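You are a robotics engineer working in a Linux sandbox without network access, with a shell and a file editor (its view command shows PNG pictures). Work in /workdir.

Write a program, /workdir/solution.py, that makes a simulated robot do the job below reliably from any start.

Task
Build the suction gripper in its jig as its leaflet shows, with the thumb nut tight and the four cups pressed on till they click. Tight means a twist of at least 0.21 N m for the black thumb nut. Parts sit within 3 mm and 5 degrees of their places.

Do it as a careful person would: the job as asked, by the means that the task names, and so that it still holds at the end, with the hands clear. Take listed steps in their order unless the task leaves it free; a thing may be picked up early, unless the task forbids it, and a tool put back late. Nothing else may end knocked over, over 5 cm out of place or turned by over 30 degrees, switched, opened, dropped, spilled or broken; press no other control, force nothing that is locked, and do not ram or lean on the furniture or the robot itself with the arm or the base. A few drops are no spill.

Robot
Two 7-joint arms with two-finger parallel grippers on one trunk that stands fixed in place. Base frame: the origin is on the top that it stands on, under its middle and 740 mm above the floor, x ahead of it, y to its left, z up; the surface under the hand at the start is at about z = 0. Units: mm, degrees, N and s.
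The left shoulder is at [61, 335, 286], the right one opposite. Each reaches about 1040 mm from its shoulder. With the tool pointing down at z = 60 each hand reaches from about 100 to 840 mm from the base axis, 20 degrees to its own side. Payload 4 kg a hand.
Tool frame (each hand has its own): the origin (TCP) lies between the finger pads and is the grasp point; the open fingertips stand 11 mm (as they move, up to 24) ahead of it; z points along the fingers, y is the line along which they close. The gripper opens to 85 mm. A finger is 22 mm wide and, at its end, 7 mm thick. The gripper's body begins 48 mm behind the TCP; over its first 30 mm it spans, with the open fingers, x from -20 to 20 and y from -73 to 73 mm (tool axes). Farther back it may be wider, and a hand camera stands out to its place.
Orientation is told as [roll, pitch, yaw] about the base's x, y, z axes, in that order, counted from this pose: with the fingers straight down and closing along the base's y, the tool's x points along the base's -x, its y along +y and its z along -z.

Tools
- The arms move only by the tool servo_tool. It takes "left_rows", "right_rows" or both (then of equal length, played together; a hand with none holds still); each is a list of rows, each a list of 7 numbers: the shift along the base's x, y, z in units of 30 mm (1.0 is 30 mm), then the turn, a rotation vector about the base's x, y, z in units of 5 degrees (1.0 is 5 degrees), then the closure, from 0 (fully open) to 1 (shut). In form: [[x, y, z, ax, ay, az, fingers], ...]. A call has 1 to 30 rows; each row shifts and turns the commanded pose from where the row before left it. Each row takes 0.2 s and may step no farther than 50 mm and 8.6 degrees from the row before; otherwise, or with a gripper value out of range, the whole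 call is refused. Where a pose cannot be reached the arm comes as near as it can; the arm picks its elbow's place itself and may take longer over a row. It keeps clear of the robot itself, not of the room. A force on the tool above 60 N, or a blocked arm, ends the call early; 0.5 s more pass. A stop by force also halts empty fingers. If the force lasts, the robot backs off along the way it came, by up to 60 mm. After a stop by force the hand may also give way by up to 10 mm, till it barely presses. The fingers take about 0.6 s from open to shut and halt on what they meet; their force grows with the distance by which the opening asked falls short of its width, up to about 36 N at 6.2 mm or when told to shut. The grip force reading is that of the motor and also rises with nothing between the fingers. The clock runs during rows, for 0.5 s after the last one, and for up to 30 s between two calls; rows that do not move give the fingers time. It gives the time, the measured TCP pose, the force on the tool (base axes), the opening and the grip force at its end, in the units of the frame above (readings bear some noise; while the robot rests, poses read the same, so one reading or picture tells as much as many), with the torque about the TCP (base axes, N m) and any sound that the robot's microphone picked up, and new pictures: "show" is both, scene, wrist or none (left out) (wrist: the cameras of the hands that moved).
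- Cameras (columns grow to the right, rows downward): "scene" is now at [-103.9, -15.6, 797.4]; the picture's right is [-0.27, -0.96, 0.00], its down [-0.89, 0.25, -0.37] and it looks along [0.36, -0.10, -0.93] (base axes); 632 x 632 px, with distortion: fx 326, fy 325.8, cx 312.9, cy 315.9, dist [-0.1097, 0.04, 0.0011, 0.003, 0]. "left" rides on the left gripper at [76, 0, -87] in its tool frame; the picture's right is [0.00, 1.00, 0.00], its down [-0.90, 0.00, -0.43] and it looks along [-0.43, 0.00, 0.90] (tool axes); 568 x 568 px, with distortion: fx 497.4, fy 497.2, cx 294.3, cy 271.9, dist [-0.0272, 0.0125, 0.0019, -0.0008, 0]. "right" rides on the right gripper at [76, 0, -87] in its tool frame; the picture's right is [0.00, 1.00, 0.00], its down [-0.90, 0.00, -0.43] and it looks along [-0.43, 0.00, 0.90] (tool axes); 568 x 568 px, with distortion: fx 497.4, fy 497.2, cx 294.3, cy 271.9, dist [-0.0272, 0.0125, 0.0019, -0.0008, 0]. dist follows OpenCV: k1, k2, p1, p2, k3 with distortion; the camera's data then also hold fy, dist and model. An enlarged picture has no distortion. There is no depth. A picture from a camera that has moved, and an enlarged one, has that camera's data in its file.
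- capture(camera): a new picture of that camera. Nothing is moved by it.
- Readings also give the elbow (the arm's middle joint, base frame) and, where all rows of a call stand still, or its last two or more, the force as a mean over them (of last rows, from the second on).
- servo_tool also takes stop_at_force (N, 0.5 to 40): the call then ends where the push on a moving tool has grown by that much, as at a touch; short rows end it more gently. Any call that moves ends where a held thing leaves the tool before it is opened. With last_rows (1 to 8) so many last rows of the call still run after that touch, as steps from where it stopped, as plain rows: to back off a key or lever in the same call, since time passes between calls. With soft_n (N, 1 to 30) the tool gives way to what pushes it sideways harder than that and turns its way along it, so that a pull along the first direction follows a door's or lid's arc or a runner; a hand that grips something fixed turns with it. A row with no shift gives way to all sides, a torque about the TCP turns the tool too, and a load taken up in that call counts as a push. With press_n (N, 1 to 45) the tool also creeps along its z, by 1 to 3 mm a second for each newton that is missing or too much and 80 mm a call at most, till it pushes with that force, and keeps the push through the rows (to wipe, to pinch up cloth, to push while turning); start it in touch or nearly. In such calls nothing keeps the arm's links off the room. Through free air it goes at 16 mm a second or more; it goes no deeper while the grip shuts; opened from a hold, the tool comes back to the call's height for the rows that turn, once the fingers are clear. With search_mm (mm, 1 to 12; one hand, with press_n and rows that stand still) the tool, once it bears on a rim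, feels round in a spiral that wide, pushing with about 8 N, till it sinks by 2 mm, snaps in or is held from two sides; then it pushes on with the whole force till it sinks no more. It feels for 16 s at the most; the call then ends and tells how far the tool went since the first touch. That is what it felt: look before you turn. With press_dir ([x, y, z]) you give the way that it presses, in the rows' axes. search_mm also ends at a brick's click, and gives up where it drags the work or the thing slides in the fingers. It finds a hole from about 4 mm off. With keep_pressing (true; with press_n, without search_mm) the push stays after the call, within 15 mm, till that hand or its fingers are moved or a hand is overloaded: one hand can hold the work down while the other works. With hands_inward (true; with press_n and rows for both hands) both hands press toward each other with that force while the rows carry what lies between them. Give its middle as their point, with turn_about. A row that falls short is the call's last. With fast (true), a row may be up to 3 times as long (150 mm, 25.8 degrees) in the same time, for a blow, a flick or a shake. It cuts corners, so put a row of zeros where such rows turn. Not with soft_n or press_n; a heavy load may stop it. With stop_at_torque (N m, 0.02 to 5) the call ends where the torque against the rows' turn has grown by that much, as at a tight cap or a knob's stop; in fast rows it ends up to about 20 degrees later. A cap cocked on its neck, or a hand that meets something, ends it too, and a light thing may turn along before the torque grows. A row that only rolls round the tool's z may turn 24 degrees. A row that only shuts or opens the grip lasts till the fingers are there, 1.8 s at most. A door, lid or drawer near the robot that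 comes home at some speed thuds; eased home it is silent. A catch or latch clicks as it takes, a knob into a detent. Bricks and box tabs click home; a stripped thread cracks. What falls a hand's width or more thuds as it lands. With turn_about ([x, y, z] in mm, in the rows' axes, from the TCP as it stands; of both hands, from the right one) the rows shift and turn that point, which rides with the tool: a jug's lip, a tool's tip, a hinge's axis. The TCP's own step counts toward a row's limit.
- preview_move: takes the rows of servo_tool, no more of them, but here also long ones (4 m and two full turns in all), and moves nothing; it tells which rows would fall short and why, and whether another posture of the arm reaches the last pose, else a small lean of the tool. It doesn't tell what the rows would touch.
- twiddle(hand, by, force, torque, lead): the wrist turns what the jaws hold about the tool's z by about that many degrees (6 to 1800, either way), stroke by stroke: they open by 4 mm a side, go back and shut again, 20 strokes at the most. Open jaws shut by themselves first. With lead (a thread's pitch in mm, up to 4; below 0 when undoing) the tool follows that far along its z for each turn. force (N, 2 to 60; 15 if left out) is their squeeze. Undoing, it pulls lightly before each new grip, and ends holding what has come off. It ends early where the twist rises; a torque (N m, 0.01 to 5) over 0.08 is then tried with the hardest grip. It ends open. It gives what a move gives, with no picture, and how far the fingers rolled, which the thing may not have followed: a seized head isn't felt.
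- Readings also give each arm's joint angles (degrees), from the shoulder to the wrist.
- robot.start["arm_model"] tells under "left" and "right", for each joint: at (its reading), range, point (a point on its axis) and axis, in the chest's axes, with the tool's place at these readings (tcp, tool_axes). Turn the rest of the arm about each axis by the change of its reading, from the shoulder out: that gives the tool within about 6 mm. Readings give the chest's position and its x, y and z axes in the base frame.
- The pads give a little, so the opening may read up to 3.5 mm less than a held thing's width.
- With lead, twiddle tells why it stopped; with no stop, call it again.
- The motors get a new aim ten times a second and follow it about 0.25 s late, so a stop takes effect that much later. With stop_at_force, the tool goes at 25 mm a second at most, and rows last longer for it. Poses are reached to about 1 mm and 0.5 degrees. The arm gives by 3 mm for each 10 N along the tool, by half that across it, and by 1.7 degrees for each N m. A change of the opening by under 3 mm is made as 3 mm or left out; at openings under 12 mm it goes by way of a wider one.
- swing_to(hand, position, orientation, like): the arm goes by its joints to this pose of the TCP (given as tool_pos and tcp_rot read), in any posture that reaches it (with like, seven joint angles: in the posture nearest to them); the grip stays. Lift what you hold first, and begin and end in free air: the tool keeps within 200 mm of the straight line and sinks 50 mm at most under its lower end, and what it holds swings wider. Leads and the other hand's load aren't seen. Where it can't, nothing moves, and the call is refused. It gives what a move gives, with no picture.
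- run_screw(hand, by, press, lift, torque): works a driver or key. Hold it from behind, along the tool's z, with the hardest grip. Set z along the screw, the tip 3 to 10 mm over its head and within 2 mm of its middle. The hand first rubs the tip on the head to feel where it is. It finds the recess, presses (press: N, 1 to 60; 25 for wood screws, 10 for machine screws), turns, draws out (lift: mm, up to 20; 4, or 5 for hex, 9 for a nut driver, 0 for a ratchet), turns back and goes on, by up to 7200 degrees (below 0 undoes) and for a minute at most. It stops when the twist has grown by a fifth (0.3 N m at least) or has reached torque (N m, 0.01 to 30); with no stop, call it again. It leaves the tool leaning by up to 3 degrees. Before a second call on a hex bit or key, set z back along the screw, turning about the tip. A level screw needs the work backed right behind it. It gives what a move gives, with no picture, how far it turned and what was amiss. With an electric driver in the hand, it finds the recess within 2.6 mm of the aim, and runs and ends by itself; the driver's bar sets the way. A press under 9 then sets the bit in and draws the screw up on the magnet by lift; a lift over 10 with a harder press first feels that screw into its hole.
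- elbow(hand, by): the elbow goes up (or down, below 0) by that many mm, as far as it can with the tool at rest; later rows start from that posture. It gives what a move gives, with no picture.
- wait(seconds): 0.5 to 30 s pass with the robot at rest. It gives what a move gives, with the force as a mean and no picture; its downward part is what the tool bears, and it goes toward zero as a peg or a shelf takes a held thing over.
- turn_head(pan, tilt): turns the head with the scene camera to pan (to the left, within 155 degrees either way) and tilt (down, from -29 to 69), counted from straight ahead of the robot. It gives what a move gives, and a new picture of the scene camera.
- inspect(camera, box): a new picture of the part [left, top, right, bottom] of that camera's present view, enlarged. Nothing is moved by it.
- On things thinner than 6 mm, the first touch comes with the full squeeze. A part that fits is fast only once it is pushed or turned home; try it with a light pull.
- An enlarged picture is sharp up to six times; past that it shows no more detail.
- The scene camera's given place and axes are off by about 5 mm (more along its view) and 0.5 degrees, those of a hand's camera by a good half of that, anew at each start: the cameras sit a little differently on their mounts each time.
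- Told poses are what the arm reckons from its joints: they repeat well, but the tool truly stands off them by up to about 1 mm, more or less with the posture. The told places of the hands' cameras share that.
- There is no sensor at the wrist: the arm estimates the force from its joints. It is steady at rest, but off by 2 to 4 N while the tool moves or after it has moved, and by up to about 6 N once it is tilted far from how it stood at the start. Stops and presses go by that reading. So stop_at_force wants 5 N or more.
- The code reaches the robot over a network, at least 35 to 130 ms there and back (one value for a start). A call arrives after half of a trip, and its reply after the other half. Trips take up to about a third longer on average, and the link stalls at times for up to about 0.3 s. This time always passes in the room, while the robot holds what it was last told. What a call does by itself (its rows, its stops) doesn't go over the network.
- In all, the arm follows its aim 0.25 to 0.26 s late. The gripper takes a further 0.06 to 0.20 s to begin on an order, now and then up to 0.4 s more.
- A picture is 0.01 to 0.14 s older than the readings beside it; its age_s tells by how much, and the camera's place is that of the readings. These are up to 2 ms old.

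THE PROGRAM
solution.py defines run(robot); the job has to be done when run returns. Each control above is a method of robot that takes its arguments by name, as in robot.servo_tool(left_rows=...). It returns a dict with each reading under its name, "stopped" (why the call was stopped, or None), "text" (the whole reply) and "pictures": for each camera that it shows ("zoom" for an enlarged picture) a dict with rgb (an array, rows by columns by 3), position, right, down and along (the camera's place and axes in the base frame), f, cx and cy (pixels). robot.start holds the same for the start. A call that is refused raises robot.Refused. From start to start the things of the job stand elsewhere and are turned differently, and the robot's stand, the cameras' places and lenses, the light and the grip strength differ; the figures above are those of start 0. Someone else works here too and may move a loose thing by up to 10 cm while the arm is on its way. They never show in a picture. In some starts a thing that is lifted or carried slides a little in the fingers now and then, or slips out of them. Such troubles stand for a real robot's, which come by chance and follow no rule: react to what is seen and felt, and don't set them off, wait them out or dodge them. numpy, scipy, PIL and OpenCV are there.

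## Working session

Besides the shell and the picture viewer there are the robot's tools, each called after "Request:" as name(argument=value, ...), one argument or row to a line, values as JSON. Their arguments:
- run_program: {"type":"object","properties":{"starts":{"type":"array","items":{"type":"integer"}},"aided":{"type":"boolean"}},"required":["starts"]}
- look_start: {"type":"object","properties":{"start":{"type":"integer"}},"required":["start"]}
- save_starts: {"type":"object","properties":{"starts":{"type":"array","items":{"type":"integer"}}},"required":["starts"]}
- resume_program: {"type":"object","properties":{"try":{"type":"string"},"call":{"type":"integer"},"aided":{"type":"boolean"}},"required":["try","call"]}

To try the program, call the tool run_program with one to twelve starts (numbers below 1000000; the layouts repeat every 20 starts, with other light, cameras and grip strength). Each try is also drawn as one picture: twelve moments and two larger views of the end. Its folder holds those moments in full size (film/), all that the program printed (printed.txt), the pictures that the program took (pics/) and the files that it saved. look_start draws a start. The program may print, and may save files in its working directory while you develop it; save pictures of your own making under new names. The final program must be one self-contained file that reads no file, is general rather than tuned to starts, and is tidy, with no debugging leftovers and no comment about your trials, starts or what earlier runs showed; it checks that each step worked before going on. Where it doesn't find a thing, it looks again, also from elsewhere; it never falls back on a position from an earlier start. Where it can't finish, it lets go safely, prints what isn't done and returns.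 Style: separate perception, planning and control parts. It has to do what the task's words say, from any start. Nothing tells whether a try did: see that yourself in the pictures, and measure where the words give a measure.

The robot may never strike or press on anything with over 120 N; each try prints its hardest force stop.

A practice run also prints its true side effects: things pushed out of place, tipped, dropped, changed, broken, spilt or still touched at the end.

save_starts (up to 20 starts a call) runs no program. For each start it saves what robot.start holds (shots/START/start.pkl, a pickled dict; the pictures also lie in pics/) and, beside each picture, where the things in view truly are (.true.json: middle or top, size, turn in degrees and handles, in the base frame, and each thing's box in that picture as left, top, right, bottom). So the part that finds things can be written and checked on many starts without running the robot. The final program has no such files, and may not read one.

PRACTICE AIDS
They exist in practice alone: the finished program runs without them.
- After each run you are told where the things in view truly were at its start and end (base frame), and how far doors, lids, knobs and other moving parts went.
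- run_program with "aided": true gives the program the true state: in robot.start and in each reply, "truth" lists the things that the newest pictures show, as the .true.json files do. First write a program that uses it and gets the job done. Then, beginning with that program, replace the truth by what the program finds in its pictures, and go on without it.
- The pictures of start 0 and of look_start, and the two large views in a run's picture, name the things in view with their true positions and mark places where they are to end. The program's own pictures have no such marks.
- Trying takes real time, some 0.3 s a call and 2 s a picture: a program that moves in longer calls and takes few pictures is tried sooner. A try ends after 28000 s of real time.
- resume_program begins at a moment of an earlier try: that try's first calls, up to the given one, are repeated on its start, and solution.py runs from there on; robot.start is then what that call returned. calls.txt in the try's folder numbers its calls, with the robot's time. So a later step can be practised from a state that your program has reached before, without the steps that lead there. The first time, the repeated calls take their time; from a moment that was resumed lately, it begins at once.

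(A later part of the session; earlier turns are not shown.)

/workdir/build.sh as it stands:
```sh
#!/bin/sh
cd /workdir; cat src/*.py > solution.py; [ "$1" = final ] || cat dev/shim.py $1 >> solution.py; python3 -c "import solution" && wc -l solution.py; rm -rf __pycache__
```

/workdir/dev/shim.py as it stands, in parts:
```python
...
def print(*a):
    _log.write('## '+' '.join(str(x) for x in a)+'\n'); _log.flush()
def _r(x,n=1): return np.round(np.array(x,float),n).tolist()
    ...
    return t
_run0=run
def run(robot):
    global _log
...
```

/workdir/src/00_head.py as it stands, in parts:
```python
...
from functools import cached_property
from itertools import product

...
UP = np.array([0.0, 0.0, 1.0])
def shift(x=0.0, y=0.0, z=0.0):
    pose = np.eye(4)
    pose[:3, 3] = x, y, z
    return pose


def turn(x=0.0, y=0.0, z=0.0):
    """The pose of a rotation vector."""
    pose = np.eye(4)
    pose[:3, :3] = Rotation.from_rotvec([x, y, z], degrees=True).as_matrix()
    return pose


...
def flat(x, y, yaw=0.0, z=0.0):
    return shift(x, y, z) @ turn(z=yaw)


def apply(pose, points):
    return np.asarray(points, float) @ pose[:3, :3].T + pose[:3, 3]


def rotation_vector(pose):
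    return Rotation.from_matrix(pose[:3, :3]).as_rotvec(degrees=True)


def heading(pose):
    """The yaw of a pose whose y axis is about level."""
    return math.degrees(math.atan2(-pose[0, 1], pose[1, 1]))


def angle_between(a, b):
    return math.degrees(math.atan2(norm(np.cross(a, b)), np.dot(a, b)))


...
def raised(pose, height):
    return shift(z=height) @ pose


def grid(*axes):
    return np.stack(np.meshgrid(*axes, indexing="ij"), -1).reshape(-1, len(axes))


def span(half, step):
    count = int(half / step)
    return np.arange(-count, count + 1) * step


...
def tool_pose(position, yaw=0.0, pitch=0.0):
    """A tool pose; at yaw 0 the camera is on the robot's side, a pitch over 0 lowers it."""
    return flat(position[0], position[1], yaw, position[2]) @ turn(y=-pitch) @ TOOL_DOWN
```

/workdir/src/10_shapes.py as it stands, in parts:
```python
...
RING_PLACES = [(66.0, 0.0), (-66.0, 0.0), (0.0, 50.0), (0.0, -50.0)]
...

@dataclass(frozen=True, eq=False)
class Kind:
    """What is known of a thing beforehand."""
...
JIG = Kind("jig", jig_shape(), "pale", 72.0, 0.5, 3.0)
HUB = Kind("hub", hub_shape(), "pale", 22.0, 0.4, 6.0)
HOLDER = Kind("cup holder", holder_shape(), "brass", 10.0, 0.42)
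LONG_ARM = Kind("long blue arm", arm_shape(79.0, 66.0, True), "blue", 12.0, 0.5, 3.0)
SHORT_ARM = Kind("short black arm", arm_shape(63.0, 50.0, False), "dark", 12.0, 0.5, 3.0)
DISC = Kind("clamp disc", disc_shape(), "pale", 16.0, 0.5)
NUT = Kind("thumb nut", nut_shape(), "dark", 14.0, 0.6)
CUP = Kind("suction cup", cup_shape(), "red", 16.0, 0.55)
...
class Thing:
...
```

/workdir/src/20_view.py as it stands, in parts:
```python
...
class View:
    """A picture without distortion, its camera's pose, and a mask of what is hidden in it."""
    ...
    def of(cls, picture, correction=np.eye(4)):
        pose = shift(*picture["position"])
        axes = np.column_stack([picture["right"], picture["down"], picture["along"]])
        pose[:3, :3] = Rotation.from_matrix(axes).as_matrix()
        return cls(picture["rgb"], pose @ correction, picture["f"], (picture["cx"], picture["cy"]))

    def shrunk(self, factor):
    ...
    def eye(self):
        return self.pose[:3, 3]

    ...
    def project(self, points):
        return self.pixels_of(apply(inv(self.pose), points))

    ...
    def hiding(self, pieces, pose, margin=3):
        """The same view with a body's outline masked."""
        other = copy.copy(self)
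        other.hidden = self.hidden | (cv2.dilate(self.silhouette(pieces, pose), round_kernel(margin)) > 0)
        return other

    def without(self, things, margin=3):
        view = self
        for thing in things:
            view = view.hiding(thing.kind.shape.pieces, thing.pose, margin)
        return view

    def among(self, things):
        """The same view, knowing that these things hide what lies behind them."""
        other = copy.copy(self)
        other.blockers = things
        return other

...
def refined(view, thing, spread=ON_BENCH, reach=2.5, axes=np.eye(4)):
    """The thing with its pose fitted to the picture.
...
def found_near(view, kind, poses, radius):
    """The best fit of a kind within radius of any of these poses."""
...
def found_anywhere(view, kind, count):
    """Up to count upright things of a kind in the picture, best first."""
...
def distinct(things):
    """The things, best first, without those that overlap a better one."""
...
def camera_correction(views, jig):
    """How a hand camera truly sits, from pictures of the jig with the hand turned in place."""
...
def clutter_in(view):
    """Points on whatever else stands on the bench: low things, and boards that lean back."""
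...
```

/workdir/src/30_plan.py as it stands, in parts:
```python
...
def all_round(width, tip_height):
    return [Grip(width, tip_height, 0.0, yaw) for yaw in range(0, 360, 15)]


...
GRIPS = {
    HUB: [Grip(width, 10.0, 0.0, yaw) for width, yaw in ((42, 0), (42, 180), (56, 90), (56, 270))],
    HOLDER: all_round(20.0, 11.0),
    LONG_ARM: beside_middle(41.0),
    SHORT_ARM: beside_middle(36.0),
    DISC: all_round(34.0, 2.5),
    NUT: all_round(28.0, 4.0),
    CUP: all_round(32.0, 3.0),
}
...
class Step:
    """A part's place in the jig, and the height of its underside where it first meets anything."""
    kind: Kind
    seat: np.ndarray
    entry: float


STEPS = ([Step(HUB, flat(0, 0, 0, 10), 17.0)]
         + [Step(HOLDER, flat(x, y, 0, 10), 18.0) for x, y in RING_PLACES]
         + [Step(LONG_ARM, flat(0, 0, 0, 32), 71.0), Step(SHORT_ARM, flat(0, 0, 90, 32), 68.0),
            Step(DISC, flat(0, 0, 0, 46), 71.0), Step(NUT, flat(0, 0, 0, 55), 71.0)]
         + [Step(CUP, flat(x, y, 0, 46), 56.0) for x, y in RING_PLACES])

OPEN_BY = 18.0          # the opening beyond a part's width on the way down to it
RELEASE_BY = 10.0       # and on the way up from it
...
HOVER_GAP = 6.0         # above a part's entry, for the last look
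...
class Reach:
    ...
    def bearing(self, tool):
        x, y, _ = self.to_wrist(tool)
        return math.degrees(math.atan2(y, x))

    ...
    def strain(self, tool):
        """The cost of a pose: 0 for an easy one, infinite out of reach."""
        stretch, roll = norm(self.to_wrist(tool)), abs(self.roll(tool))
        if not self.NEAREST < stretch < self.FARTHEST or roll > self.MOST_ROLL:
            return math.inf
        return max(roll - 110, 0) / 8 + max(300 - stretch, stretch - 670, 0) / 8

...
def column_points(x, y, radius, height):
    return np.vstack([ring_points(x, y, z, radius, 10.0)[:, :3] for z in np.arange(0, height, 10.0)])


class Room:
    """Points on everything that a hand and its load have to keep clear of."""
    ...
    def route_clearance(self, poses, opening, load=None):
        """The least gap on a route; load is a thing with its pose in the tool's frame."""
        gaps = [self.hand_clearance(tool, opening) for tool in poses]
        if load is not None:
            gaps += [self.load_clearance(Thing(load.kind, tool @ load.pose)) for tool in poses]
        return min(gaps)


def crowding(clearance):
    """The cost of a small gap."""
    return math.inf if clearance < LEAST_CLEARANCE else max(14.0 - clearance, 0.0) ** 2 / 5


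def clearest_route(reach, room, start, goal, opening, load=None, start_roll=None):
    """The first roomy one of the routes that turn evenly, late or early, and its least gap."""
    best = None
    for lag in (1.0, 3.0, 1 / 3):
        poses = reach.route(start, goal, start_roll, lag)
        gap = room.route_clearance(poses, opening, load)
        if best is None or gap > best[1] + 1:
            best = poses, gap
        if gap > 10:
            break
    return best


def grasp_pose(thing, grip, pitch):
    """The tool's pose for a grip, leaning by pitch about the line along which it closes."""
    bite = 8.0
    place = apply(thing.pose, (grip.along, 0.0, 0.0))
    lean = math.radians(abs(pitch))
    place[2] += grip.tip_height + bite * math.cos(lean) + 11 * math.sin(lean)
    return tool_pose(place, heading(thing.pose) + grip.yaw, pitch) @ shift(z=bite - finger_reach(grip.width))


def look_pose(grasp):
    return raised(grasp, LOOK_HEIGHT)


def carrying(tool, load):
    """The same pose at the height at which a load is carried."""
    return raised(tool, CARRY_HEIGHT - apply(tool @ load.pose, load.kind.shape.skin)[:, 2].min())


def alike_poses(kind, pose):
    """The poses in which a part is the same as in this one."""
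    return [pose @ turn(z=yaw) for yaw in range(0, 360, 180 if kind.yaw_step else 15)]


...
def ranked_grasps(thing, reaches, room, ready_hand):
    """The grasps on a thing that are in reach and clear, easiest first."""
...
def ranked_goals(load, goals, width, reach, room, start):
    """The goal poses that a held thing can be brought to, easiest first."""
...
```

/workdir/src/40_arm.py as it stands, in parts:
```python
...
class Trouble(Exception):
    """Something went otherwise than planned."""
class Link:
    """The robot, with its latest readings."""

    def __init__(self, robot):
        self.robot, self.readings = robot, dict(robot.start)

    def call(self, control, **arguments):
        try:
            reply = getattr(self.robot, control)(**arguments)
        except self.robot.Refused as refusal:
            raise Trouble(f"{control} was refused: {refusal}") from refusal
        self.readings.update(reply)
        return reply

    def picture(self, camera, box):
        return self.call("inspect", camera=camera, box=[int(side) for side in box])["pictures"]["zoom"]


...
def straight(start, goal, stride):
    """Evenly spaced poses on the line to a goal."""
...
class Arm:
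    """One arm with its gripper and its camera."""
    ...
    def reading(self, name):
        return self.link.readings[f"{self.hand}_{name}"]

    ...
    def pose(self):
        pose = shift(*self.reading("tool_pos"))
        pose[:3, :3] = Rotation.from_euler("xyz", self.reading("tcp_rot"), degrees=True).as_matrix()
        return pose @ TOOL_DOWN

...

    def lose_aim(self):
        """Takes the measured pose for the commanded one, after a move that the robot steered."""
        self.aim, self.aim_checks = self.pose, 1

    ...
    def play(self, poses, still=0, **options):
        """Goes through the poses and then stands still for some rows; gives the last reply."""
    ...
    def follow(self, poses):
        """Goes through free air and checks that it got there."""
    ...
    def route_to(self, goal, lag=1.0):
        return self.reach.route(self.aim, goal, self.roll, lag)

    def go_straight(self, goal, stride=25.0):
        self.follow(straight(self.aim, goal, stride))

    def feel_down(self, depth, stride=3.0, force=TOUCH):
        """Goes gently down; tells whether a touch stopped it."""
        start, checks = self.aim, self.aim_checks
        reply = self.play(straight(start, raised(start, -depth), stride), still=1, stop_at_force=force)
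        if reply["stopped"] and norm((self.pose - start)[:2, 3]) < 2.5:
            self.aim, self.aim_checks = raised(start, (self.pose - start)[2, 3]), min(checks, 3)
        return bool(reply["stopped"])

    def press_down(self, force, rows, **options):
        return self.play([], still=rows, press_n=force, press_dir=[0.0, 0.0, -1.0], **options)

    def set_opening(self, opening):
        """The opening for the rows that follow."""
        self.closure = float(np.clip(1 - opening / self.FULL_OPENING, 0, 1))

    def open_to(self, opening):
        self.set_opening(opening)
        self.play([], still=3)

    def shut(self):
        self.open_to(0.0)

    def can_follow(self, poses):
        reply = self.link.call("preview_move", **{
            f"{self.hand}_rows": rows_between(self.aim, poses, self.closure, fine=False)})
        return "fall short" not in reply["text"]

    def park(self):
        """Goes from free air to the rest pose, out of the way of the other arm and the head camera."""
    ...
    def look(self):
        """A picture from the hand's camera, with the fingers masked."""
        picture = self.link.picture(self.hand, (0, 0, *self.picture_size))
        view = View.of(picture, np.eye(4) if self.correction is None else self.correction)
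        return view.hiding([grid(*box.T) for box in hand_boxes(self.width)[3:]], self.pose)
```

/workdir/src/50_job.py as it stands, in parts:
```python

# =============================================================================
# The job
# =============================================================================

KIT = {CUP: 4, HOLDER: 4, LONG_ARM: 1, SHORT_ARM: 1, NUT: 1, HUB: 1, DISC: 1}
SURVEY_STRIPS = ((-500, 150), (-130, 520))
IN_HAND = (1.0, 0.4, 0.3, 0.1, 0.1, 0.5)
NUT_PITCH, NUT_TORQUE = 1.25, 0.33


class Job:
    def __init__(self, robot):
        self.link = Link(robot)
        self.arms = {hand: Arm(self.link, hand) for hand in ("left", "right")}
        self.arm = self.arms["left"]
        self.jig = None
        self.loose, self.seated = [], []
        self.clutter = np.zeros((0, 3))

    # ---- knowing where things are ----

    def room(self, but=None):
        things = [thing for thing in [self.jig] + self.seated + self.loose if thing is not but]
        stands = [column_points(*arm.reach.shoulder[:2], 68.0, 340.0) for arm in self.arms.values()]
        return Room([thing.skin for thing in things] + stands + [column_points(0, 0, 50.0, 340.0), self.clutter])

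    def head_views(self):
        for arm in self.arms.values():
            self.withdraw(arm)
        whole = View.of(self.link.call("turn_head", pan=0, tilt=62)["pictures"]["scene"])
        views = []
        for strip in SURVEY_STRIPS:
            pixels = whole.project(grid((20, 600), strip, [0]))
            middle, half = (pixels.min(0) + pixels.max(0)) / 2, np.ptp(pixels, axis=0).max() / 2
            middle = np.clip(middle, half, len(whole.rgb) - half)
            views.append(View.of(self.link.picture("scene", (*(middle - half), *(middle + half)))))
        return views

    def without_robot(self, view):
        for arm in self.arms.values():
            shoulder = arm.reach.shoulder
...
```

```bash
cd /workdir && python3 - <<'EOF'
import re
def sub(f,a,b):
    s=open(f).read(); assert s.count(a)==1,(f,a,s.count(a)); open(f,'w').write(s.replace(a,b))
# ---------- perception
open('src/20_view.py','a').write('''

def things_in(views, wanted):
    """The things that the views show, up to the count that is wanted of each kind."""
    things = []
    for kind, count in wanted.items():
        found = []
        for view in views:
            if sum(thing.score > kind.least_score + 0.2 for thing in found) < count:
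                found = distinct(found + found_anywhere(view.without(things, 4), kind, count))[:count]
        things += found
    return things


STEADY_IN_HAND = (1.0, 0.4, 0.3, 0.1, 0.1, 0.5)
SLID_IN_HAND = (4.0, 0.4, 4.0, 0.3, 6.0, 0.5)


def fitted_in_hand(view, tool, load, opening):
    """A held thing's pose in the tool's frame; it is taken as slid only where that fits clearly better."""
    squeeze = np.diag([1.0, min((opening + 1.5) / 32, 1.0) if load.kind is CUP else 1.0, 1.0, 1.0])
    expected = Thing(load.kind, tool @ squeeze @ load.pose)
    best = refined(view, expected, STEADY_IN_HAND, 3.0, tool)
    slid = refined(view, expected, SLID_IN_HAND, 5.0, tool)
    if slid.score > best.score + 0.08:
        best = slid
    return Thing(load.kind, rigid(inv(tool @ squeeze) @ best.pose), best.score)
''')
sub('src/00_head.py','def heading(pose):','''def rigid(pose):
    """The nearest pose without stretch."""
    return shift(*pose[:3, 3]) @ turn(*rotation_vector(pose))


def heading(pose):''')
sub('src/20_view.py','''        pose = shift(*picture["position"])
        axes = np.column_stack([picture["right"], picture["down"], picture["along"]])
        pose[:3, :3] = Rotation.from_matrix(axes).as_matrix()
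        return cls(picture["rgb"], pose @ correction, picture["f"], (picture["cx"], picture["cy"]))
''','''        pose = np.eye(4)
        pose[:3] = np.column_stack([picture[key] for key in ("right", "down", "along", "position")])
        return cls(picture["rgb"], rigid(pose) @ correction, picture["f"], (picture["cx"], picture["cy"]))

    def bare(self, offset=np.eye(4)):
        """The same picture with nothing masked, from a camera that is moved by offset."""
        return View(self.rgb, offset @ self.pose, self.focal, self.centre)
''')
# ---------- planning
sub('src/30_plan.py','CUP: all_round(32.0, 3.0)','CUP: all_round(32.0, 6.0)')
sub('src/30_plan.py','''    """A part's place in the jig, and the height of its underside where it first meets anything."""
    kind: Kind
    seat: np.ndarray
    entry: float
''','''    """A part's place in the jig."""
    kind: Kind
    seat: np.ndarray
    entry: float            # how far above its seat it first meets anything
    rest: float = 0.0       # and how far above it a light push leaves it
''')
s=open('src/30_plan.py').read()
a=s.index('STEPS = ('); b=s.index('OPEN_BY = ')
s=s[:a]+'''STEPS = ([Step(HUB, flat(0, 0, 0, 10), 7.0)]
         + [Step(HOLDER, flat(x, y, 0, 10), 8.0) for x, y in RING_PLACES]
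         + [Step(LONG_ARM, flat(0, 0, 0, 32), 39.0), Step(SHORT_ARM, flat(0, 0, 90, 32), 36.0),
            Step(DISC, flat(0, 0, 0, 46), 25.0), Step(NUT, flat(0, 0, 0, 55), 16.0, 7.5)]
         + [Step(CUP, flat(x, y, 0, 46), 10.0, 2.0) for x, y in RING_PLACES])

'''+s[b:]
a=s.index('def crowding(')
s=s[:a]+'''class Bench:
    """What is known of where things are, and of the steps that are done."""

    def __init__(self, shoulders):
        self.stands = [column_points(x, y, 68.0, 340.0) for x, y, _ in shoulders]
        self.stands.append(column_points(0.0, 0.0, 50.0, 340.0))
        self.clutter = np.zeros((0, 3))
        self.jig = None
        self.loose, self.done = [], []

    def at_seat(self, step):
        return Thing(step.kind, self.jig.pose @ step.seat)

    @property
    def seated(self):
        return [self.at_seat(step) for step in self.done]

    @property
    def to_do(self):
        return [step for step in STEPS if step not in self.done]

    def wanted(self):
        """How many parts of each kind are still to go in, the easiest to tell first."""
        kinds = [step.kind for step in self.to_do]
        return {kind: kinds.count(kind) for kind in (CUP, HOLDER, LONG_ARM, SHORT_ARM, NUT, HUB, DISC)}

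    def room(self, but=None):
        things = [thing for thing in [self.jig] + self.seated + self.loose if thing is not but]
        return Room([thing.skin for thing in things] + self.stands + [self.clutter])

    def over_jig(self, reach, roll, height=190.0):
        """The upright tool pose over the jig at which the last joint has this angle."""
        place = self.jig.pose[:3, 3] + height * UP
        return tool_pose(place, reach.bearing(tool_pose(place)) + reach.side * (180 - roll))

    def route(self, reach, start, start_roll, goal, opening, load=None):
        """The first roomy route of those that turn evenly, late, early or over the jig, and its least gap."""
        routes = [reach.route(start, goal, start_roll, lag) for lag in (1.0, 3.0, 1 / 3)]
        first, second = (self.over_jig(reach, np.clip(roll, -140, 140), 160.0)
                         for roll in (start_roll, reach.roll(goal)))
        routes.append(reach.route(start, first, start_roll) + reach.route(first, second)
                      + reach.route(second, goal))
        room, best = self.room(), None
        for poses in routes:
            gap = room.route_clearance(poses, opening, load)
            if best is None or gap > best[1] + 1:
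                best = poses, gap
            if gap > 10:
                break
        return best

    def free_spots(self, reach):
        """Places on the bench that an arm reaches easily, roomiest first."""
        places = grid(np.arange(180.0, 440.0, 20.0), self.jig.pose[1, 3] + span(240.0, 20.0), [8.0])
        places = places[[reach.strain(tool_pose(place + 30 * UP, reach.side * 150)) == 0 for place in places]]
        gaps = self.room().tree.query(places)[0]
        return [flat(x, y) for x, y, _ in places[np.argsort(-gaps)]]


'''+s[a:]
a=s.index('def clearest_route'); b=s.index('def grasp_pose')
s=s[:a]+s[b:]
s+='''

def ranked_plans(thing, goals, reaches, room, ready_hand):
    """The ways to take a thing and bring it to one of the goal poses, easiest first."""
    for plan in ranked_grasps(thing, reaches, room, ready_hand):
        load = Thing(thing.kind, inv(plan.grasp) @ thing.pose)
        for goal in ranked_goals(load, goals, plan.grip.width, reaches[plan.hand], room, plan.grasp)[:1]:
            plan.goal = goal
            yield plan
'''
open('src/30_plan.py','w').write(s)
# ---------- control
sub('src/40_arm.py','''    """The robot, with its latest readings."""

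    def __init__(self, robot):
        self.robot, self.readings = robot, dict(robot.start)
''','''    """The robot, with its latest readings and the sounds that it has heard."""

    def __init__(self, robot):
        self.robot, self.readings, self.sounds = robot, dict(robot.start), []
''')
sub('src/40_arm.py','''        self.readings.update(reply)
''','''        self.readings.update(reply)
        if reply.get("heard"):
            self.sounds.append(str(reply["heard"]))
''')
sub('src/40_arm.py','''    def press_down(self, force, rows, **options):
        return self.play([], still=rows, press_n=force, press_dir=[0.0, 0.0, -1.0], **options)
''','''    def ease_off(self):
        """Takes back a push that no stop has ended."""
        depth = (self.pose - self.aim)[2, 3]
        if depth > 1.0:
            self.play(straight(self.aim, raised(self.aim, depth), 5.0), still=1)

    def rise_to(self, height):
        """Goes straight up to at least this height, also from a touch."""
        goal = raised(self.aim, max(height, self.pose[2, 3]) - self.aim[2, 3])
        self.play(straight(self.aim, goal, 15.0), still=2)
        if norm((self.pose - goal)[:3, 3]) > 1.5:
            self.lose_aim()

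    def feel_round(self):
        """Feels for the opening under a part that bears on a rim, and pushes it in."""
        self.play([], still=5, press_n=15.0, press_dir=[0.0, 0.0, -1.0], search_mm=2.5)

    def twiddle(self, angle, lead, torque):
        """Turns a nut; tells how far, and whether it was the twist that ended it."""
        reply = self.link.call("twiddle", hand=self.hand, by=angle, lead=lead, torque=torque)
        self.lose_aim()
        self.set_opening(self.width)
        return reply.get("fingers rolled", 0.0), "twist" in (reply["stopped"] or "")
''')
open('src/50_job.py','w').write('''

# =============================================================================
# The job
# =============================================================================

SURVEY_STRIPS = ((-500, 150), (-130, 520))
SAFE_HEIGHT = 120.0     # of the TCP, with the fingers clear of all parts
SEAT_TOLERANCE = 1.8
NUT_PITCH, NUT_TORQUE = 1.25, 0.33
CUP_PUSHES = (25.0, 32.0, 40.0)
TRIES_PER_STEP = 6


class Job:
    def __init__(self, robot):
        self.link = Link(robot)
        self.arms = {hand: Arm(self.link, hand) for hand in ("left", "right")}
        self.bench = Bench([arm.reach.shoulder for arm in self.arms.values()])
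        self.arm = self.arms["left"]
        self.load = None
        self.head_offset = None

    # ---- moving about ----

    def travel(self, goal, opening=None):
        """Takes the working hand to a pose above the parts."""
        arm = self.arm
        poses, gap = self.bench.route(arm.reach, arm.aim, arm.roll, goal, opening or arm.width, self.load)
        if gap <= 0:
            raise Trouble(f"the {arm.hand} arm has no clear way")
        arm.follow(poses)

    def withdraw(self):
        arm = self.arm
        if not arm.parked and self.bench.jig is not None:
            self.travel(self.bench.over_jig(arm.reach, np.clip(arm.roll, -120, 120)))
        arm.park()

    def engage(self, arm):
        """Makes this arm the working one."""
        if arm is not self.arm:
            self.withdraw()
            self.arm = arm
        if arm.parked:
            arm.follow(arm.route_to(self.bench.over_jig(arm.reach, 125)))
        if arm.correction is None:
            self.calibrate()

    # ---- knowing where things are ----

    def calibrate(self):
        """Finds how the working hand's camera sits, and with it the jig's true place."""
        arm, bench, views = self.arm, self.bench, []
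        for roll in (125, 5, -115):
            arm.follow(arm.route_to(bench.over_jig(arm.reach, roll)))
            views.append(arm.look().without(bench.seated))
        rough = found_near(views[1], JIG, [bench.jig.pose @ turn(z=yaw) for yaw in (-2, 0, 2)], 25)
        correction, support = camera_correction(views, rough)
        if support < 0.4:
            raise Trouble(f"the {arm.hand} hand's camera doesn't make out the jig")
        arm.correction = correction
        bench.jig = refined(arm.look().without(bench.seated), rough, reach=6.0)

    def head_views(self):
        """Enlarged pictures of the bench from the head, with the arms out of the way."""
        self.withdraw()
        for arm in self.arms.values():
            arm.park()
        whole = View.of(self.link.call("turn_head", pan=0, tilt=62)["pictures"]["scene"])
        views = []
        for strip in SURVEY_STRIPS:
            pixels = whole.project(grid((20, 600), strip, [0]))
            middle, half = (pixels.min(0) + pixels.max(0)) / 2, np.ptp(pixels, axis=0).max() / 2
            middle = np.clip(middle, half, len(whole.rgb) - half)
            views.append(View.of(self.link.picture("scene", (*(middle - half), *(middle + half)))))
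        return views

    def survey(self):
        """Finds the loose parts and whatever else is on the bench."""
        bench, views = self.bench, self.head_views()
        robot = [piece for arm in self.arms.values() for piece in arm.bulk()] + [MAST]
        if self.head_offset is None:
            jigs = things_in(views, {JIG: 1})
            if not jigs:
                raise Trouble("the jig isn't to be seen")
            bench.jig = jigs[0]
            self.engage(self.arms["left" if bench.jig.pose[1, 3] < 50 else "right"])
            self.head_offset = shift(*(bench.jig.pose - jigs[0].pose)[:3, 3])
        views = [view.bare(self.head_offset).without([bench.jig] + bench.seated) for view in views]
        bench.loose = things_in(views, bench.wanted())
        bench.clutter = np.vstack([clutter_in(view.without(bench.loose, 4).hiding(robot, np.eye(4)))
                                   for view in views])

    def see_again(self, thing, radius):
        """Updates a loose thing's pose from the hand's camera."""
        step = thing.kind.yaw_step
        poses = [thing.pose @ turn(z=yaw) for yaw in (span(2 * step, step) if step else [0])]
        seen = found_near(self.arm.look(), thing.kind, poses, radius)
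        if seen.score < thing.kind.least_score:
            raise Trouble(f"the {thing.kind.name} isn't where it was")
        thing.pose, thing.score = seen.pose, seen.score

    def measure_load(self):
        """Updates the held part and the jig, both from one picture."""
        arm, bench, view = self.arm, self.bench, self.arm.look()
        self.load = fitted_in_hand(view.bare(), arm.pose, self.load, arm.width)
        covered = view.without(bench.seated + [Thing(self.load.kind, arm.pose @ self.load.pose)], 6)
        bench.jig = refined(covered, bench.jig, (1.0, 1.0, 0.3, 0.0, 0.0, 0.4), 2.0)

    def looks_seated(self, step):
        bench = self.bench
        view = self.arm.look().among([bench.jig] + [bench.at_seat(s) for s in bench.done if s is not step])
        expected = bench.at_seat(step)
        seen = refined(view, expected, (1.5, 1.5, 3.0, 2.0, 2.0, 2.0))
        return (seen.score > 0.45 and norm(seen.middle - expected.middle) < 3.0
                and angle_between(seen.pose[:3, 2], UP) < 5.0)

    # ---- taking and setting down ----

    def plan_for(self, step, skip):
        """A loose part for the step and a way to bring it there, passing over the first few ways."""
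        bench, reaches = self.bench, {hand: arm.reach for hand, arm in self.arms.items()}
        for thing in sorted(bench.loose, key=lambda thing: -thing.score):
            if thing.kind is step.kind:
                goals = alike_poses(step.kind, bench.at_seat(step).pose)
                plans = list(islice(ranked_plans(thing, goals, reaches, bench.room(thing), self.arm.hand), skip + 6))
                for plan in plans[skip:] + plans[:skip]:
                    self.engage(self.arms[plan.hand])
                    if self.arm.can_follow(self.arm.route_to(look_pose(plan.grasp))[::-4][::-1] + [plan.grasp]):
                        return thing, plan
        raise Trouble(f"no {step.kind.name} is in sight and in reach")

    def take(self, thing, plan):
        arm, grip = self.arm, plan.grip
        arm.set_opening(grip.width + OPEN_BY)
        self.travel(look_pose(plan.grasp), max(grip.width + OPEN_BY, arm.width))
        self.see_again(thing, 25)
        grasp = grasp_pose(thing, grip, plan.pitch)
        arm.follow([look_pose(grasp)] + straight(look_pose(grasp), raised(grasp, 30), 20))
        self.see_again(thing, 8)
        grasp = grasp_pose(thing, grip, plan.pitch)
        arm.go_straight(raised(grasp, 28))
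        if arm.feel_down(28, 4.0) and (arm.pose - grasp)[2, 3] > 2:
            raise Trouble(f"the fingers met something on the way down to the {thing.kind.name}")
        arm.shut()
        if not grip.width - (14 if thing.kind is CUP else 4.5) < arm.width < grip.width + 2.5:
            raise Trouble(f"the fingers didn't get the {thing.kind.name}")
        self.bench.loose.remove(thing)
        self.load = Thing(thing.kind, inv(arm.pose) @ thing.pose)
        self.load.pose[1, 3] = 0.0
        arm.go_straight(carrying(arm.aim, self.load), 15)

    def let_go(self):
        self.arm.ease_off()
        self.arm.open_to(max(self.arm.width, 32.0 if self.load.kind is CUP else 0.0) + RELEASE_BY)
        self.load = None

    def set_down(self):
        """Stands the held part on a free spot of the bench."""
        arm, load, room = self.arm, self.load, self.bench.room()
        goals = (goal for spot in self.bench.free_spots(arm.reach)
                 for goal in ranked_goals(load, alike_poses(load.kind, spot), arm.width, arm.reach, room, arm.aim))
        goal = next(goals, None)
        if goal is None:
            raise Trouble(f"there is no room to set the {load.kind.name} down")
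        tool = goal @ inv(load.pose)
        self.travel(carrying(tool, load))
        arm.go_straight(raised(tool, 15), 15)
        arm.feel_down(22, 2.0)
        self.let_go()
        arm.rise_to(SAFE_HEIGHT)
        self.bench.loose.append(Thing(load.kind, goal, 1.0))

    # ---- putting a part in ----

    def line_up(self, step, in_jig):
        """Holds the part right above its place; gives the tool's pose with the part seated."""
        arm = self.arm
        for _ in range(3):
            self.measure_load()
            tool = self.bench.jig.pose @ in_jig @ inv(self.load.pose)
            hover = raised(tool, step.entry + HOVER_GAP)
            miss = inv(arm.pose) @ hover
            arm.go_straight(hover)
            if norm(miss[:3, 3]) < 2.0 and norm(rotation_vector(miss)) < 2.0:
                break
        return tool

    def insert(self, step, goal):
        """Lowers the held part into its place."""
        arm, in_jig = self.arm, inv(self.bench.jig.pose) @ goal
        tool = goal @ inv(self.load.pose)
        self.travel(carrying(tool, self.load))
        arm.go_straight(raised(tool, step.entry + HOVER_GAP), 15)
        for _ in range(3):
            tool = self.line_up(step, in_jig)
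            arm.feel_down(step.entry + HOVER_GAP + 3.0, 2.0)
            if (arm.pose - tool)[2, 3] > step.rest + SEAT_TOLERANCE:
                arm.feel_round()
            if (arm.pose - tool)[2, 3] < step.rest + SEAT_TOLERANCE:
                return
            arm.rise_to(tool[2, 3] + step.entry + HOVER_GAP)
        raise Trouble(f"the {step.kind.name} doesn't go into its place")

    def press_home(self, sounds_before):
        """Presses the held cup down till it clicks."""
        for force in CUP_PUSHES:
            self.arm.feel_down(force / 2 + 8, 1.5, force)
            self.arm.ease_off()
            if any("snap" in sound or "click" in sound for sound in self.link.sounds[sounds_before:]):
                return
        raise Trouble("the suction cup doesn't click")

    def tighten(self, step):
        """Takes the nut anew with the tool upright, and turns it down till a further try doesn't turn it."""
        arm, nut = self.arm, self.bench.at_seat(step)
        nut.pose = shift(z=step.rest) @ flat(*nut.pose[:2, 3], heading(arm.aim), nut.pose[2, 3])
        arm.follow(straight(arm.aim, grasp_pose(nut, GRIPS[NUT][0], 0.0), 5.0))
        for _ in range(10):
            rolled, tight = arm.twiddle(1800, NUT_PITCH, NUT_TORQUE)
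            if tight and rolled < 20:
                return
        raise Trouble("the thumb nut doesn't come tight")

    def assemble(self, step, tries):
        thing, plan = self.plan_for(step, 2 * tries)
        self.take(thing, plan)
        sounds_before = len(self.link.sounds)
        self.insert(step, plan.goal)
        if step.kind is CUP:
            self.press_home(sounds_before)
        self.let_go()
        if step.kind is NUT:
            self.tighten(step)
        self.arm.rise_to(max(self.arm.pose[2, 3] + 70, SAFE_HEIGHT))
        if not self.looks_seated(step):
            print(f"the {step.kind.name} doesn't look seated")
        self.bench.done.append(step)

    # ---- the whole ----

    def recover(self):
        """Gets the working hand empty and above the parts."""
        arm = self.arm
        if self.load is not None:
            arm.shut()
            if arm.width > 8.0:
                arm.rise_to(carrying(arm.pose, self.load)[2, 3])
                self.set_down()
            self.load = None
        elif arm.closure == 1.0:
            arm.open_to(arm.width + OPEN_BY)
        arm.rise_to(SAFE_HEIGHT)

    def complete(self, step):
        for tries in range(TRIES_PER_STEP):
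            try:
                if tries:
                    self.recover()
                if tries or self.head_offset is None:
                    self.survey()
                return self.assemble(step, tries // 2)
            except Trouble as trouble:
                print(f"{step.kind.name}: {trouble}")
        raise Trouble(f"giving up on the {step.kind.name}")

    def run(self):
        try:
            while self.bench.to_do:
                self.complete(self.bench.to_do[0])
        except Trouble as trouble:
            print(f"{trouble}; not done:", ", ".join(step.kind.name for step in self.bench.to_do))
        self.recover()
        self.withdraw()


def run(robot):
    Job(robot).run()
''')
sub('src/00_head.py','from itertools import product','from itertools import islice, product')
sub('src/40_arm.py','''    def lose_aim(self):''','''    def bulk(self):
        """Bodies that enclose the arm from its foot to its elbow."""
        joints = [self.reach.shoulder * (1, 1, 0), self.reach.shoulder, self.reading("elbow")]
        cube = grid(*[(-80, 80)] * 3)
        return [np.vstack([cube + a, cube + b]) for a, b in zip(joints, joints[1:])]

    def lose_aim(self):''')
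sub('src/10_shapes.py','''@dataclass(frozen=True, eq=False)
class Kind:''','''MAST = grid((-60, 70), (-55, 55), (0, 300))


@dataclass(frozen=True, eq=False)
class Kind:''')
# ---------- shim: truth of the held part, gaps
s=open('dev/shim.py').read()
s=s.replace("_run0=run\n",'''_ml0=Job.measure_load
_NM={'hub':'hub','cup holder':'holder','long blue arm':'blue arm','short black arm':'black arm','clamp disc':'disc','thumb nut':'nut','suction cup':'suction cup'}
def _ml(self):
    b=self.load.pose; _ml0(self); T=Thing(self.load.kind,self.arm.pose@self.load.pose)
    c=[t for t in self.link.readings.get('truth',[]) if t['name'].endswith(_NM[T.kind.name]) and norm(T.middle-t['centre'])<40]
    s=f"HELD {T.kind.name} s{self.load.score:.2f} moved{_r(apply(self.load.pose,T.kind.shape.middle)-apply(b,T.kind.shape.middle))} {_r(rotation_vector(self.load.pose@inv(b)))} tilt {angle_between(T.pose[:3,2],UP):.1f}"
    if c: t=min(c,key=lambda t:norm(T.middle-t['centre'])); s+=f" TRUE d{_r(inv(self.arm.pose)[:3,:3]@(t['centre']-T.middle))} tilt {t['tilt']}"
    print(s)
Job.measure_load=_ml
_lu0=Job.line_up
def _lu(self,*a):
    _truth['tool']=t=_lu0(self,*a); return t
Job.line_up=_lu
_fd0=Arm.feel_down
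def _fd(self,*a,**k):
    r=_fd0(self,*a,**k)
    if 'tool' in _truth and norm((self.pose-_truth['tool'])[:2,3])<8: print('GAP',round((self.pose-_truth['tool'])[2,3],1))
    return r
Arm.feel_down=_fd
_fr0=Arm.feel_round
def _fr(self): _fr0(self); print('SEARCH GAP',_r((self.pose-_truth['tool'])[:3,3]))
Arm.feel_round=_fr
_sv0=Job.survey
def _sv(self):
    _sv0(self); b=self.bench; print('SURVEY',[(t.kind.name[-4:],*np.rint(t.middle[:2]).astype(int).tolist(),round(t.score,2)) for t in b.loose],'MISSING' if len(b.loose)<len(b.to_do) else '')
    _pk.dump(dict(clutter=b.clutter,loose=[(t.kind.name,t.pose) for t in b.loose],jig=b.jig.pose),open(f'survey{_n[0]}.pkl','wb'))
Job.survey=_sv
_tk0=Job.take
def _tk(self,thing,plan):
    print('TAKE',thing.kind.name,_r(thing.middle,0),plan.hand,plan.grip.yaw,plan.pitch); _tk0(self,thing,plan)
Job.take=_tk
_rt0=Bench.route
def _rt(self,*a):
    r=_rt0(self,*a)
    if r[1]<8: print('TIGHT route',round(r[1],1))
    return r
Bench.route=_rt
_run0=run
''')
open('dev/shim.py','w').write(s)
EOF
./build.sh
```

```text
1550 solution.py
```

Request:
run_program(
  starts=[0,1,2,3],
  aided=true,
)

```text
start 0: the program ran to its end; ended at 699 s after 298 calls; force stops 0; side effects: none; picture: runs/017_start0/film.png
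truly, at the start (base frame, mm): gripper hub middle [468.0, -164.0, 31.0], turned -107.0 degrees; brass cup holder middle [256.0, 26.0, 23.0], turned -175.0 degrees; brass cup holder middle [354.0, -268.0, 23.0], turned -106.0 degrees; brass cup holder middle [489.0, -51.0, 23.0], turned -120.0 degrees; brass cup holder middle [288.0, -235.0, 23.0], turned 142.0 degrees; long blue arm middle [395.0, 146.0, 7.0], turned -51.0 degrees; short black arm middle [452.0, 29.0, 7.0], turned 169.0 degrees; clamp disc middle [248.0, 118.0, 5.0], turned -147.0 degrees; black thumb nut middle [236.0, -346.0, 7.0], turned 35.0 degrees; red suction cup middle [209.0, -77.0, 15.0], turned -112.0 degrees; red suction cup middle [436.0, -251.0, 15.0], turned 61.0 degrees; red suction cup middle [372.0, -410.0, 15.0], turned 11.0 degrees; red suction cup middle [184.0, -181.0, 15.0], turned 141.0 degrees; gripper leaflet middle [634.0, -100.0, 133.0], turned -90.0 degrees; black top cover middle [405.0, -470.0, 9.0], turned -180.0 degrees; green light insert middle [305.0, -490.0, 16.0], turned -180.0 degrees
truly, at the end (base frame, mm): gripper hub middle [320.0, -100.0, 41.0], turned -90.0 degrees; brass cup holder middle [270.0, -100.0, 33.0], turned -76.0 degrees; brass cup holder middle [370.0, -100.0, 33.0], turned -89.0 degrees; long blue arm middle [320.0, -100.0, 39.0], turned -90.0 degrees; short black arm middle [321.0, -101.0, 39.0], turned -180.0 degrees; clamp disc middle [321.0, -101.0, 50.0], turned -164.0 degrees; black thumb nut middle [320.0, -100.0, 62.0], turned 17.0 degrees; red suction cup middle [320.0, -166.0, 62.0], turned -173.0 degrees; red suction cup middle [436.0, -251.0, 15.0], turned 61.0 degrees; red suction cup middle [372.0, -410.0, 15.0], turned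 11.0 degrees; red suction cup middle [320.0, -34.0, 62.0], turned 141.0 degrees; orange lens middle [395.0, -570.0, 26.0], turned -180.0 degrees; black terminal base middle [285.0, -580.0, 21.0], turned -180.0 degrees; green light insert middle [305.0, -490.0, 16.0], turned -180.0 degrees; red light insert middle [445.0, -660.0, 16.0], turned -180.0 degrees; black top cover middle [405.0, -470.0, 9.0], turned -180.0 degrees

start 1: the program ran to its end; ended at 690 s after 281 calls; force stops 0; side effects: none; picture: runs/017_start1/film.png
truly, at the start (base frame, mm): gripper hub middle [172.0, -62.0, 31.0], turned -74.0 degrees; brass cup holder middle [297.0, -347.0, 23.0], turned 97.0 degrees; brass cup holder middle [455.0, -175.0, 23.0], turned 65.0 degrees; brass cup holder middle [201.0, -249.0, 23.0], turned -74.0 degrees; brass cup holder middle [436.0, -66.0, 23.0], turned 15.0 degrees; long blue arm middle [342.0, 216.0, 7.0], turned 137.0 degrees; short black arm middle [219.0, 91.0, 7.0], turned 158.0 degrees; clamp disc middle [478.0, 77.0, 5.0], turned -48.0 degrees; black thumb nut middle [109.0, -82.0, 7.0], turned 80.0 degrees; red suction cup middle [365.0, 117.0, 15.0], turned -162.0 degrees; red suction cup middle [279.0, -228.0, 15.0], turned -141.0 degrees; red suction cup middle [378.0, -315.0, 15.0], turned -161.0 degrees; red suction cup middle [366.0, -184.0, 15.0], turned 59.0 degrees; gripper leaflet middle [634.0, -50.0, 133.0], turned -90.0 degrees; black top cover middle [405.0, -420.0, 9.0], turned -180.0 degrees; green light insert middle [305.0, -440.0, 16.0], turned -180.0 degrees
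truly, at the end (base frame, mm): gripper hub middle [320.0, -50.0, 41.0], turned -90.0 degrees; brass cup holder middle [370.0, -50.0, 33.0], turned 142.0 degrees; brass cup holder middle [270.0, -50.0, 33.0], turned 79.0 degrees; brass cup holder middle [320.0, 16.0, 33.0], turned -59.0 degrees; brass cup holder middle [320.0, -116.0, 33.0], turned 7.0 degrees; long blue arm middle [320.0, -49.0, 39.0], turned 90.0 degrees; short black arm middle [321.0, -50.0, 39.0], turned 180.0 degrees; clamp disc middle [320.0, -50.0, 50.0], turned -47.0 degrees; black thumb nut middle [320.0, -50.0, 62.0], turned 81.0 degrees; red suction cup middle [270.0, -50.0, 62.0], turned -148.0 degrees; red suction cup middle [320.0, 16.0, 62.0], turned -140.0 degrees; red suction cup middle [370.0, -50.0, 62.0], turned -146.0 degrees; red suction cup middle [320.0, -116.0, 62.0], turned 43.0 degrees; orange lens middle [395.0, -520.0, 26.0], turned -180.0 degrees; black terminal base middle [285.0, -530.0, 21.0], turned -180.0 degrees; red light insert middle [445.0, -610.0, 16.0], turned -180.0 degrees

start 2: the program ran to its end; ended at 728 s after 310 calls; force stops 0; side effects: none; picture: runs/017_start2/film.png
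truly, at the start (base frame, mm): gripper hub middle [129.0, 143.0, 31.0], turned -147.0 degrees; brass cup holder middle [424.0, -10.0, 23.0], turned -91.0 degrees; brass cup holder middle [192.0, -298.0, 23.0], turned 119.0 degrees; brass cup holder middle [330.0, -187.0, 23.0], turned -159.0 degrees; brass cup holder middle [315.0, -344.0, 23.0], turned -66.0 degrees; long blue arm middle [127.0, -111.0, 7.0], turned -172.0 degrees; short black arm middle [359.0, 181.0, 7.0], turned 114.0 degrees; clamp disc middle [253.0, 162.0, 5.0], turned -165.0 degrees; black thumb nut middle [372.0, -280.0, 7.0], turned -171.0 degrees; red suction cup middle [436.0, -141.0, 15.0], turned 86.0 degrees; red suction cup middle [364.0, 85.0, 15.0], turned 9.0 degrees; red suction cup middle [102.0, -238.0, 15.0], turned 13.0 degrees; red suction cup middle [266.0, -220.0, 15.0], turned 108.0 degrees; black top cover middle [405.0, -420.0, 9.0], turned -180.0 degrees; gripper leaflet middle [634.0, -50.0, 133.0], turned -90.0 degrees; green light insert middle [305.0, -440.0, 16.0], turned -180.0 degrees
truly, at the end (base frame, mm): gripper hub middle [320.0, -50.0, 41.0], turned -90.0 degrees; brass cup holder middle [270.0, -50.0, 33.0], turned -106.0 degrees; brass cup holder middle [320.0, -116.0, 33.0], turned -160.0 degrees; brass cup holder middle [370.0, -50.0, 33.0], turned -35.0 degrees; long blue arm middle [320.0, -50.0, 39.0], turned -90.0 degrees; short black arm middle [320.0, -50.0, 39.0], turned -180.0 degrees; clamp disc middle [320.0, -49.0, 50.0], turned 180.0 degrees; black thumb nut middle [320.0, -50.0, 62.0], turned -157.0 degrees; red suction cup middle [370.0, -50.0, 62.0], turned 116.0 degrees; red suction cup middle [270.0, -50.0, 62.0], turned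 -82.0 degrees; red suction cup middle [320.0, 16.0, 62.0], turned 29.0 degrees; red suction cup middle [320.0, -116.0, 62.0], turned 108.0 degrees; orange lens middle [395.0, -520.0, 26.0], turned -180.0 degrees; black terminal base middle [285.0, -530.0, 21.0], turned -180.0 degrees; red light insert middle [445.0, -610.0, 16.0], turned -180.0 degrees; green light insert middle [305.0, -440.0, 16.0], turned -180.0 degrees

start 3: the program ran to its end; ended at 302 s after 154 calls; force stops 0; side effects: none; picture: runs/017_start3/film.png
truly, at the start (base frame, mm): gripper hub middle [239.0, 101.0, 31.0], turned -98.0 degrees; brass cup holder middle [140.0, -70.0, 23.0], turned 18.0 degrees; brass cup holder middle [189.0, -131.0, 23.0], turned 138.0 degrees; brass cup holder middle [458.0, -98.0, 23.0], turned -5.0 degrees; brass cup holder middle [290.0, -165.0, 23.0], turned -112.0 degrees; long blue arm middle [283.0, 309.0, 7.0], turned 20.0 degrees; short black arm middle [342.0, 162.0, 7.0], turned -155.0 degrees; clamp disc middle [207.0, 215.0, 5.0], turned -138.0 degrees; black thumb nut middle [280.0, -248.0, 7.0], turned 104.0 degrees; red suction cup middle [441.0, -50.0, 15.0], turned 174.0 degrees; red suction cup middle [118.0, -238.0, 15.0], turned 157.0 degrees; red suction cup middle [388.0, 69.0, 15.0], turned 33.0 degrees; red suction cup middle [425.0, -347.0, 15.0], turned 68.0 degrees; gripper leaflet middle [634.0, -50.0, 133.0], turned -90.0 degrees; black top cover middle [405.0, -420.0, 9.0], turned 180.0 degrees; green light insert middle [305.0, -440.0, 16.0], turned 180.0 degrees
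truly, at the end (base frame, mm): gripper hub middle [320.0, -51.0, 41.0], turned -90.0 degrees; brass cup holder middle [286.0, 0.0, 33.0], turned 47.0 degrees; brass cup holder middle [320.0, 15.0, 33.0], turned 153.0 degrees; brass cup holder middle [270.0, -51.0, 33.0], turned 8.0 degrees; brass cup holder middle [320.0, -116.0, 33.0], turned -113.0 degrees; long blue arm middle [283.0, 309.0, 7.0], turned 20.0 degrees; short black arm middle [342.0, 162.0, 7.0], turned -155.0 degrees; clamp disc middle [207.0, 215.0, 5.0], turned -138.0 degrees; black thumb nut middle [280.0, -248.0, 7.0], turned 104.0 degrees; red suction cup middle [441.0, -50.0, 15.0], turned 174.0 degrees; red suction cup middle [118.0, -238.0, 15.0], turned 157.0 degrees; red suction cup middle [388.0, 69.0, 15.0], turned 33.0 degrees; red suction cup middle [425.0, -347.0, 15.0], turned 68.0 degrees; orange lens middle [395.0, -520.0, 26.0], turned 180.0 degrees; black terminal base middle [285.0, -530.0, 21.0], turned 180.0 degrees; red light insert middle [445.0, -610.0, 16.0], turned 180.0 degrees
```

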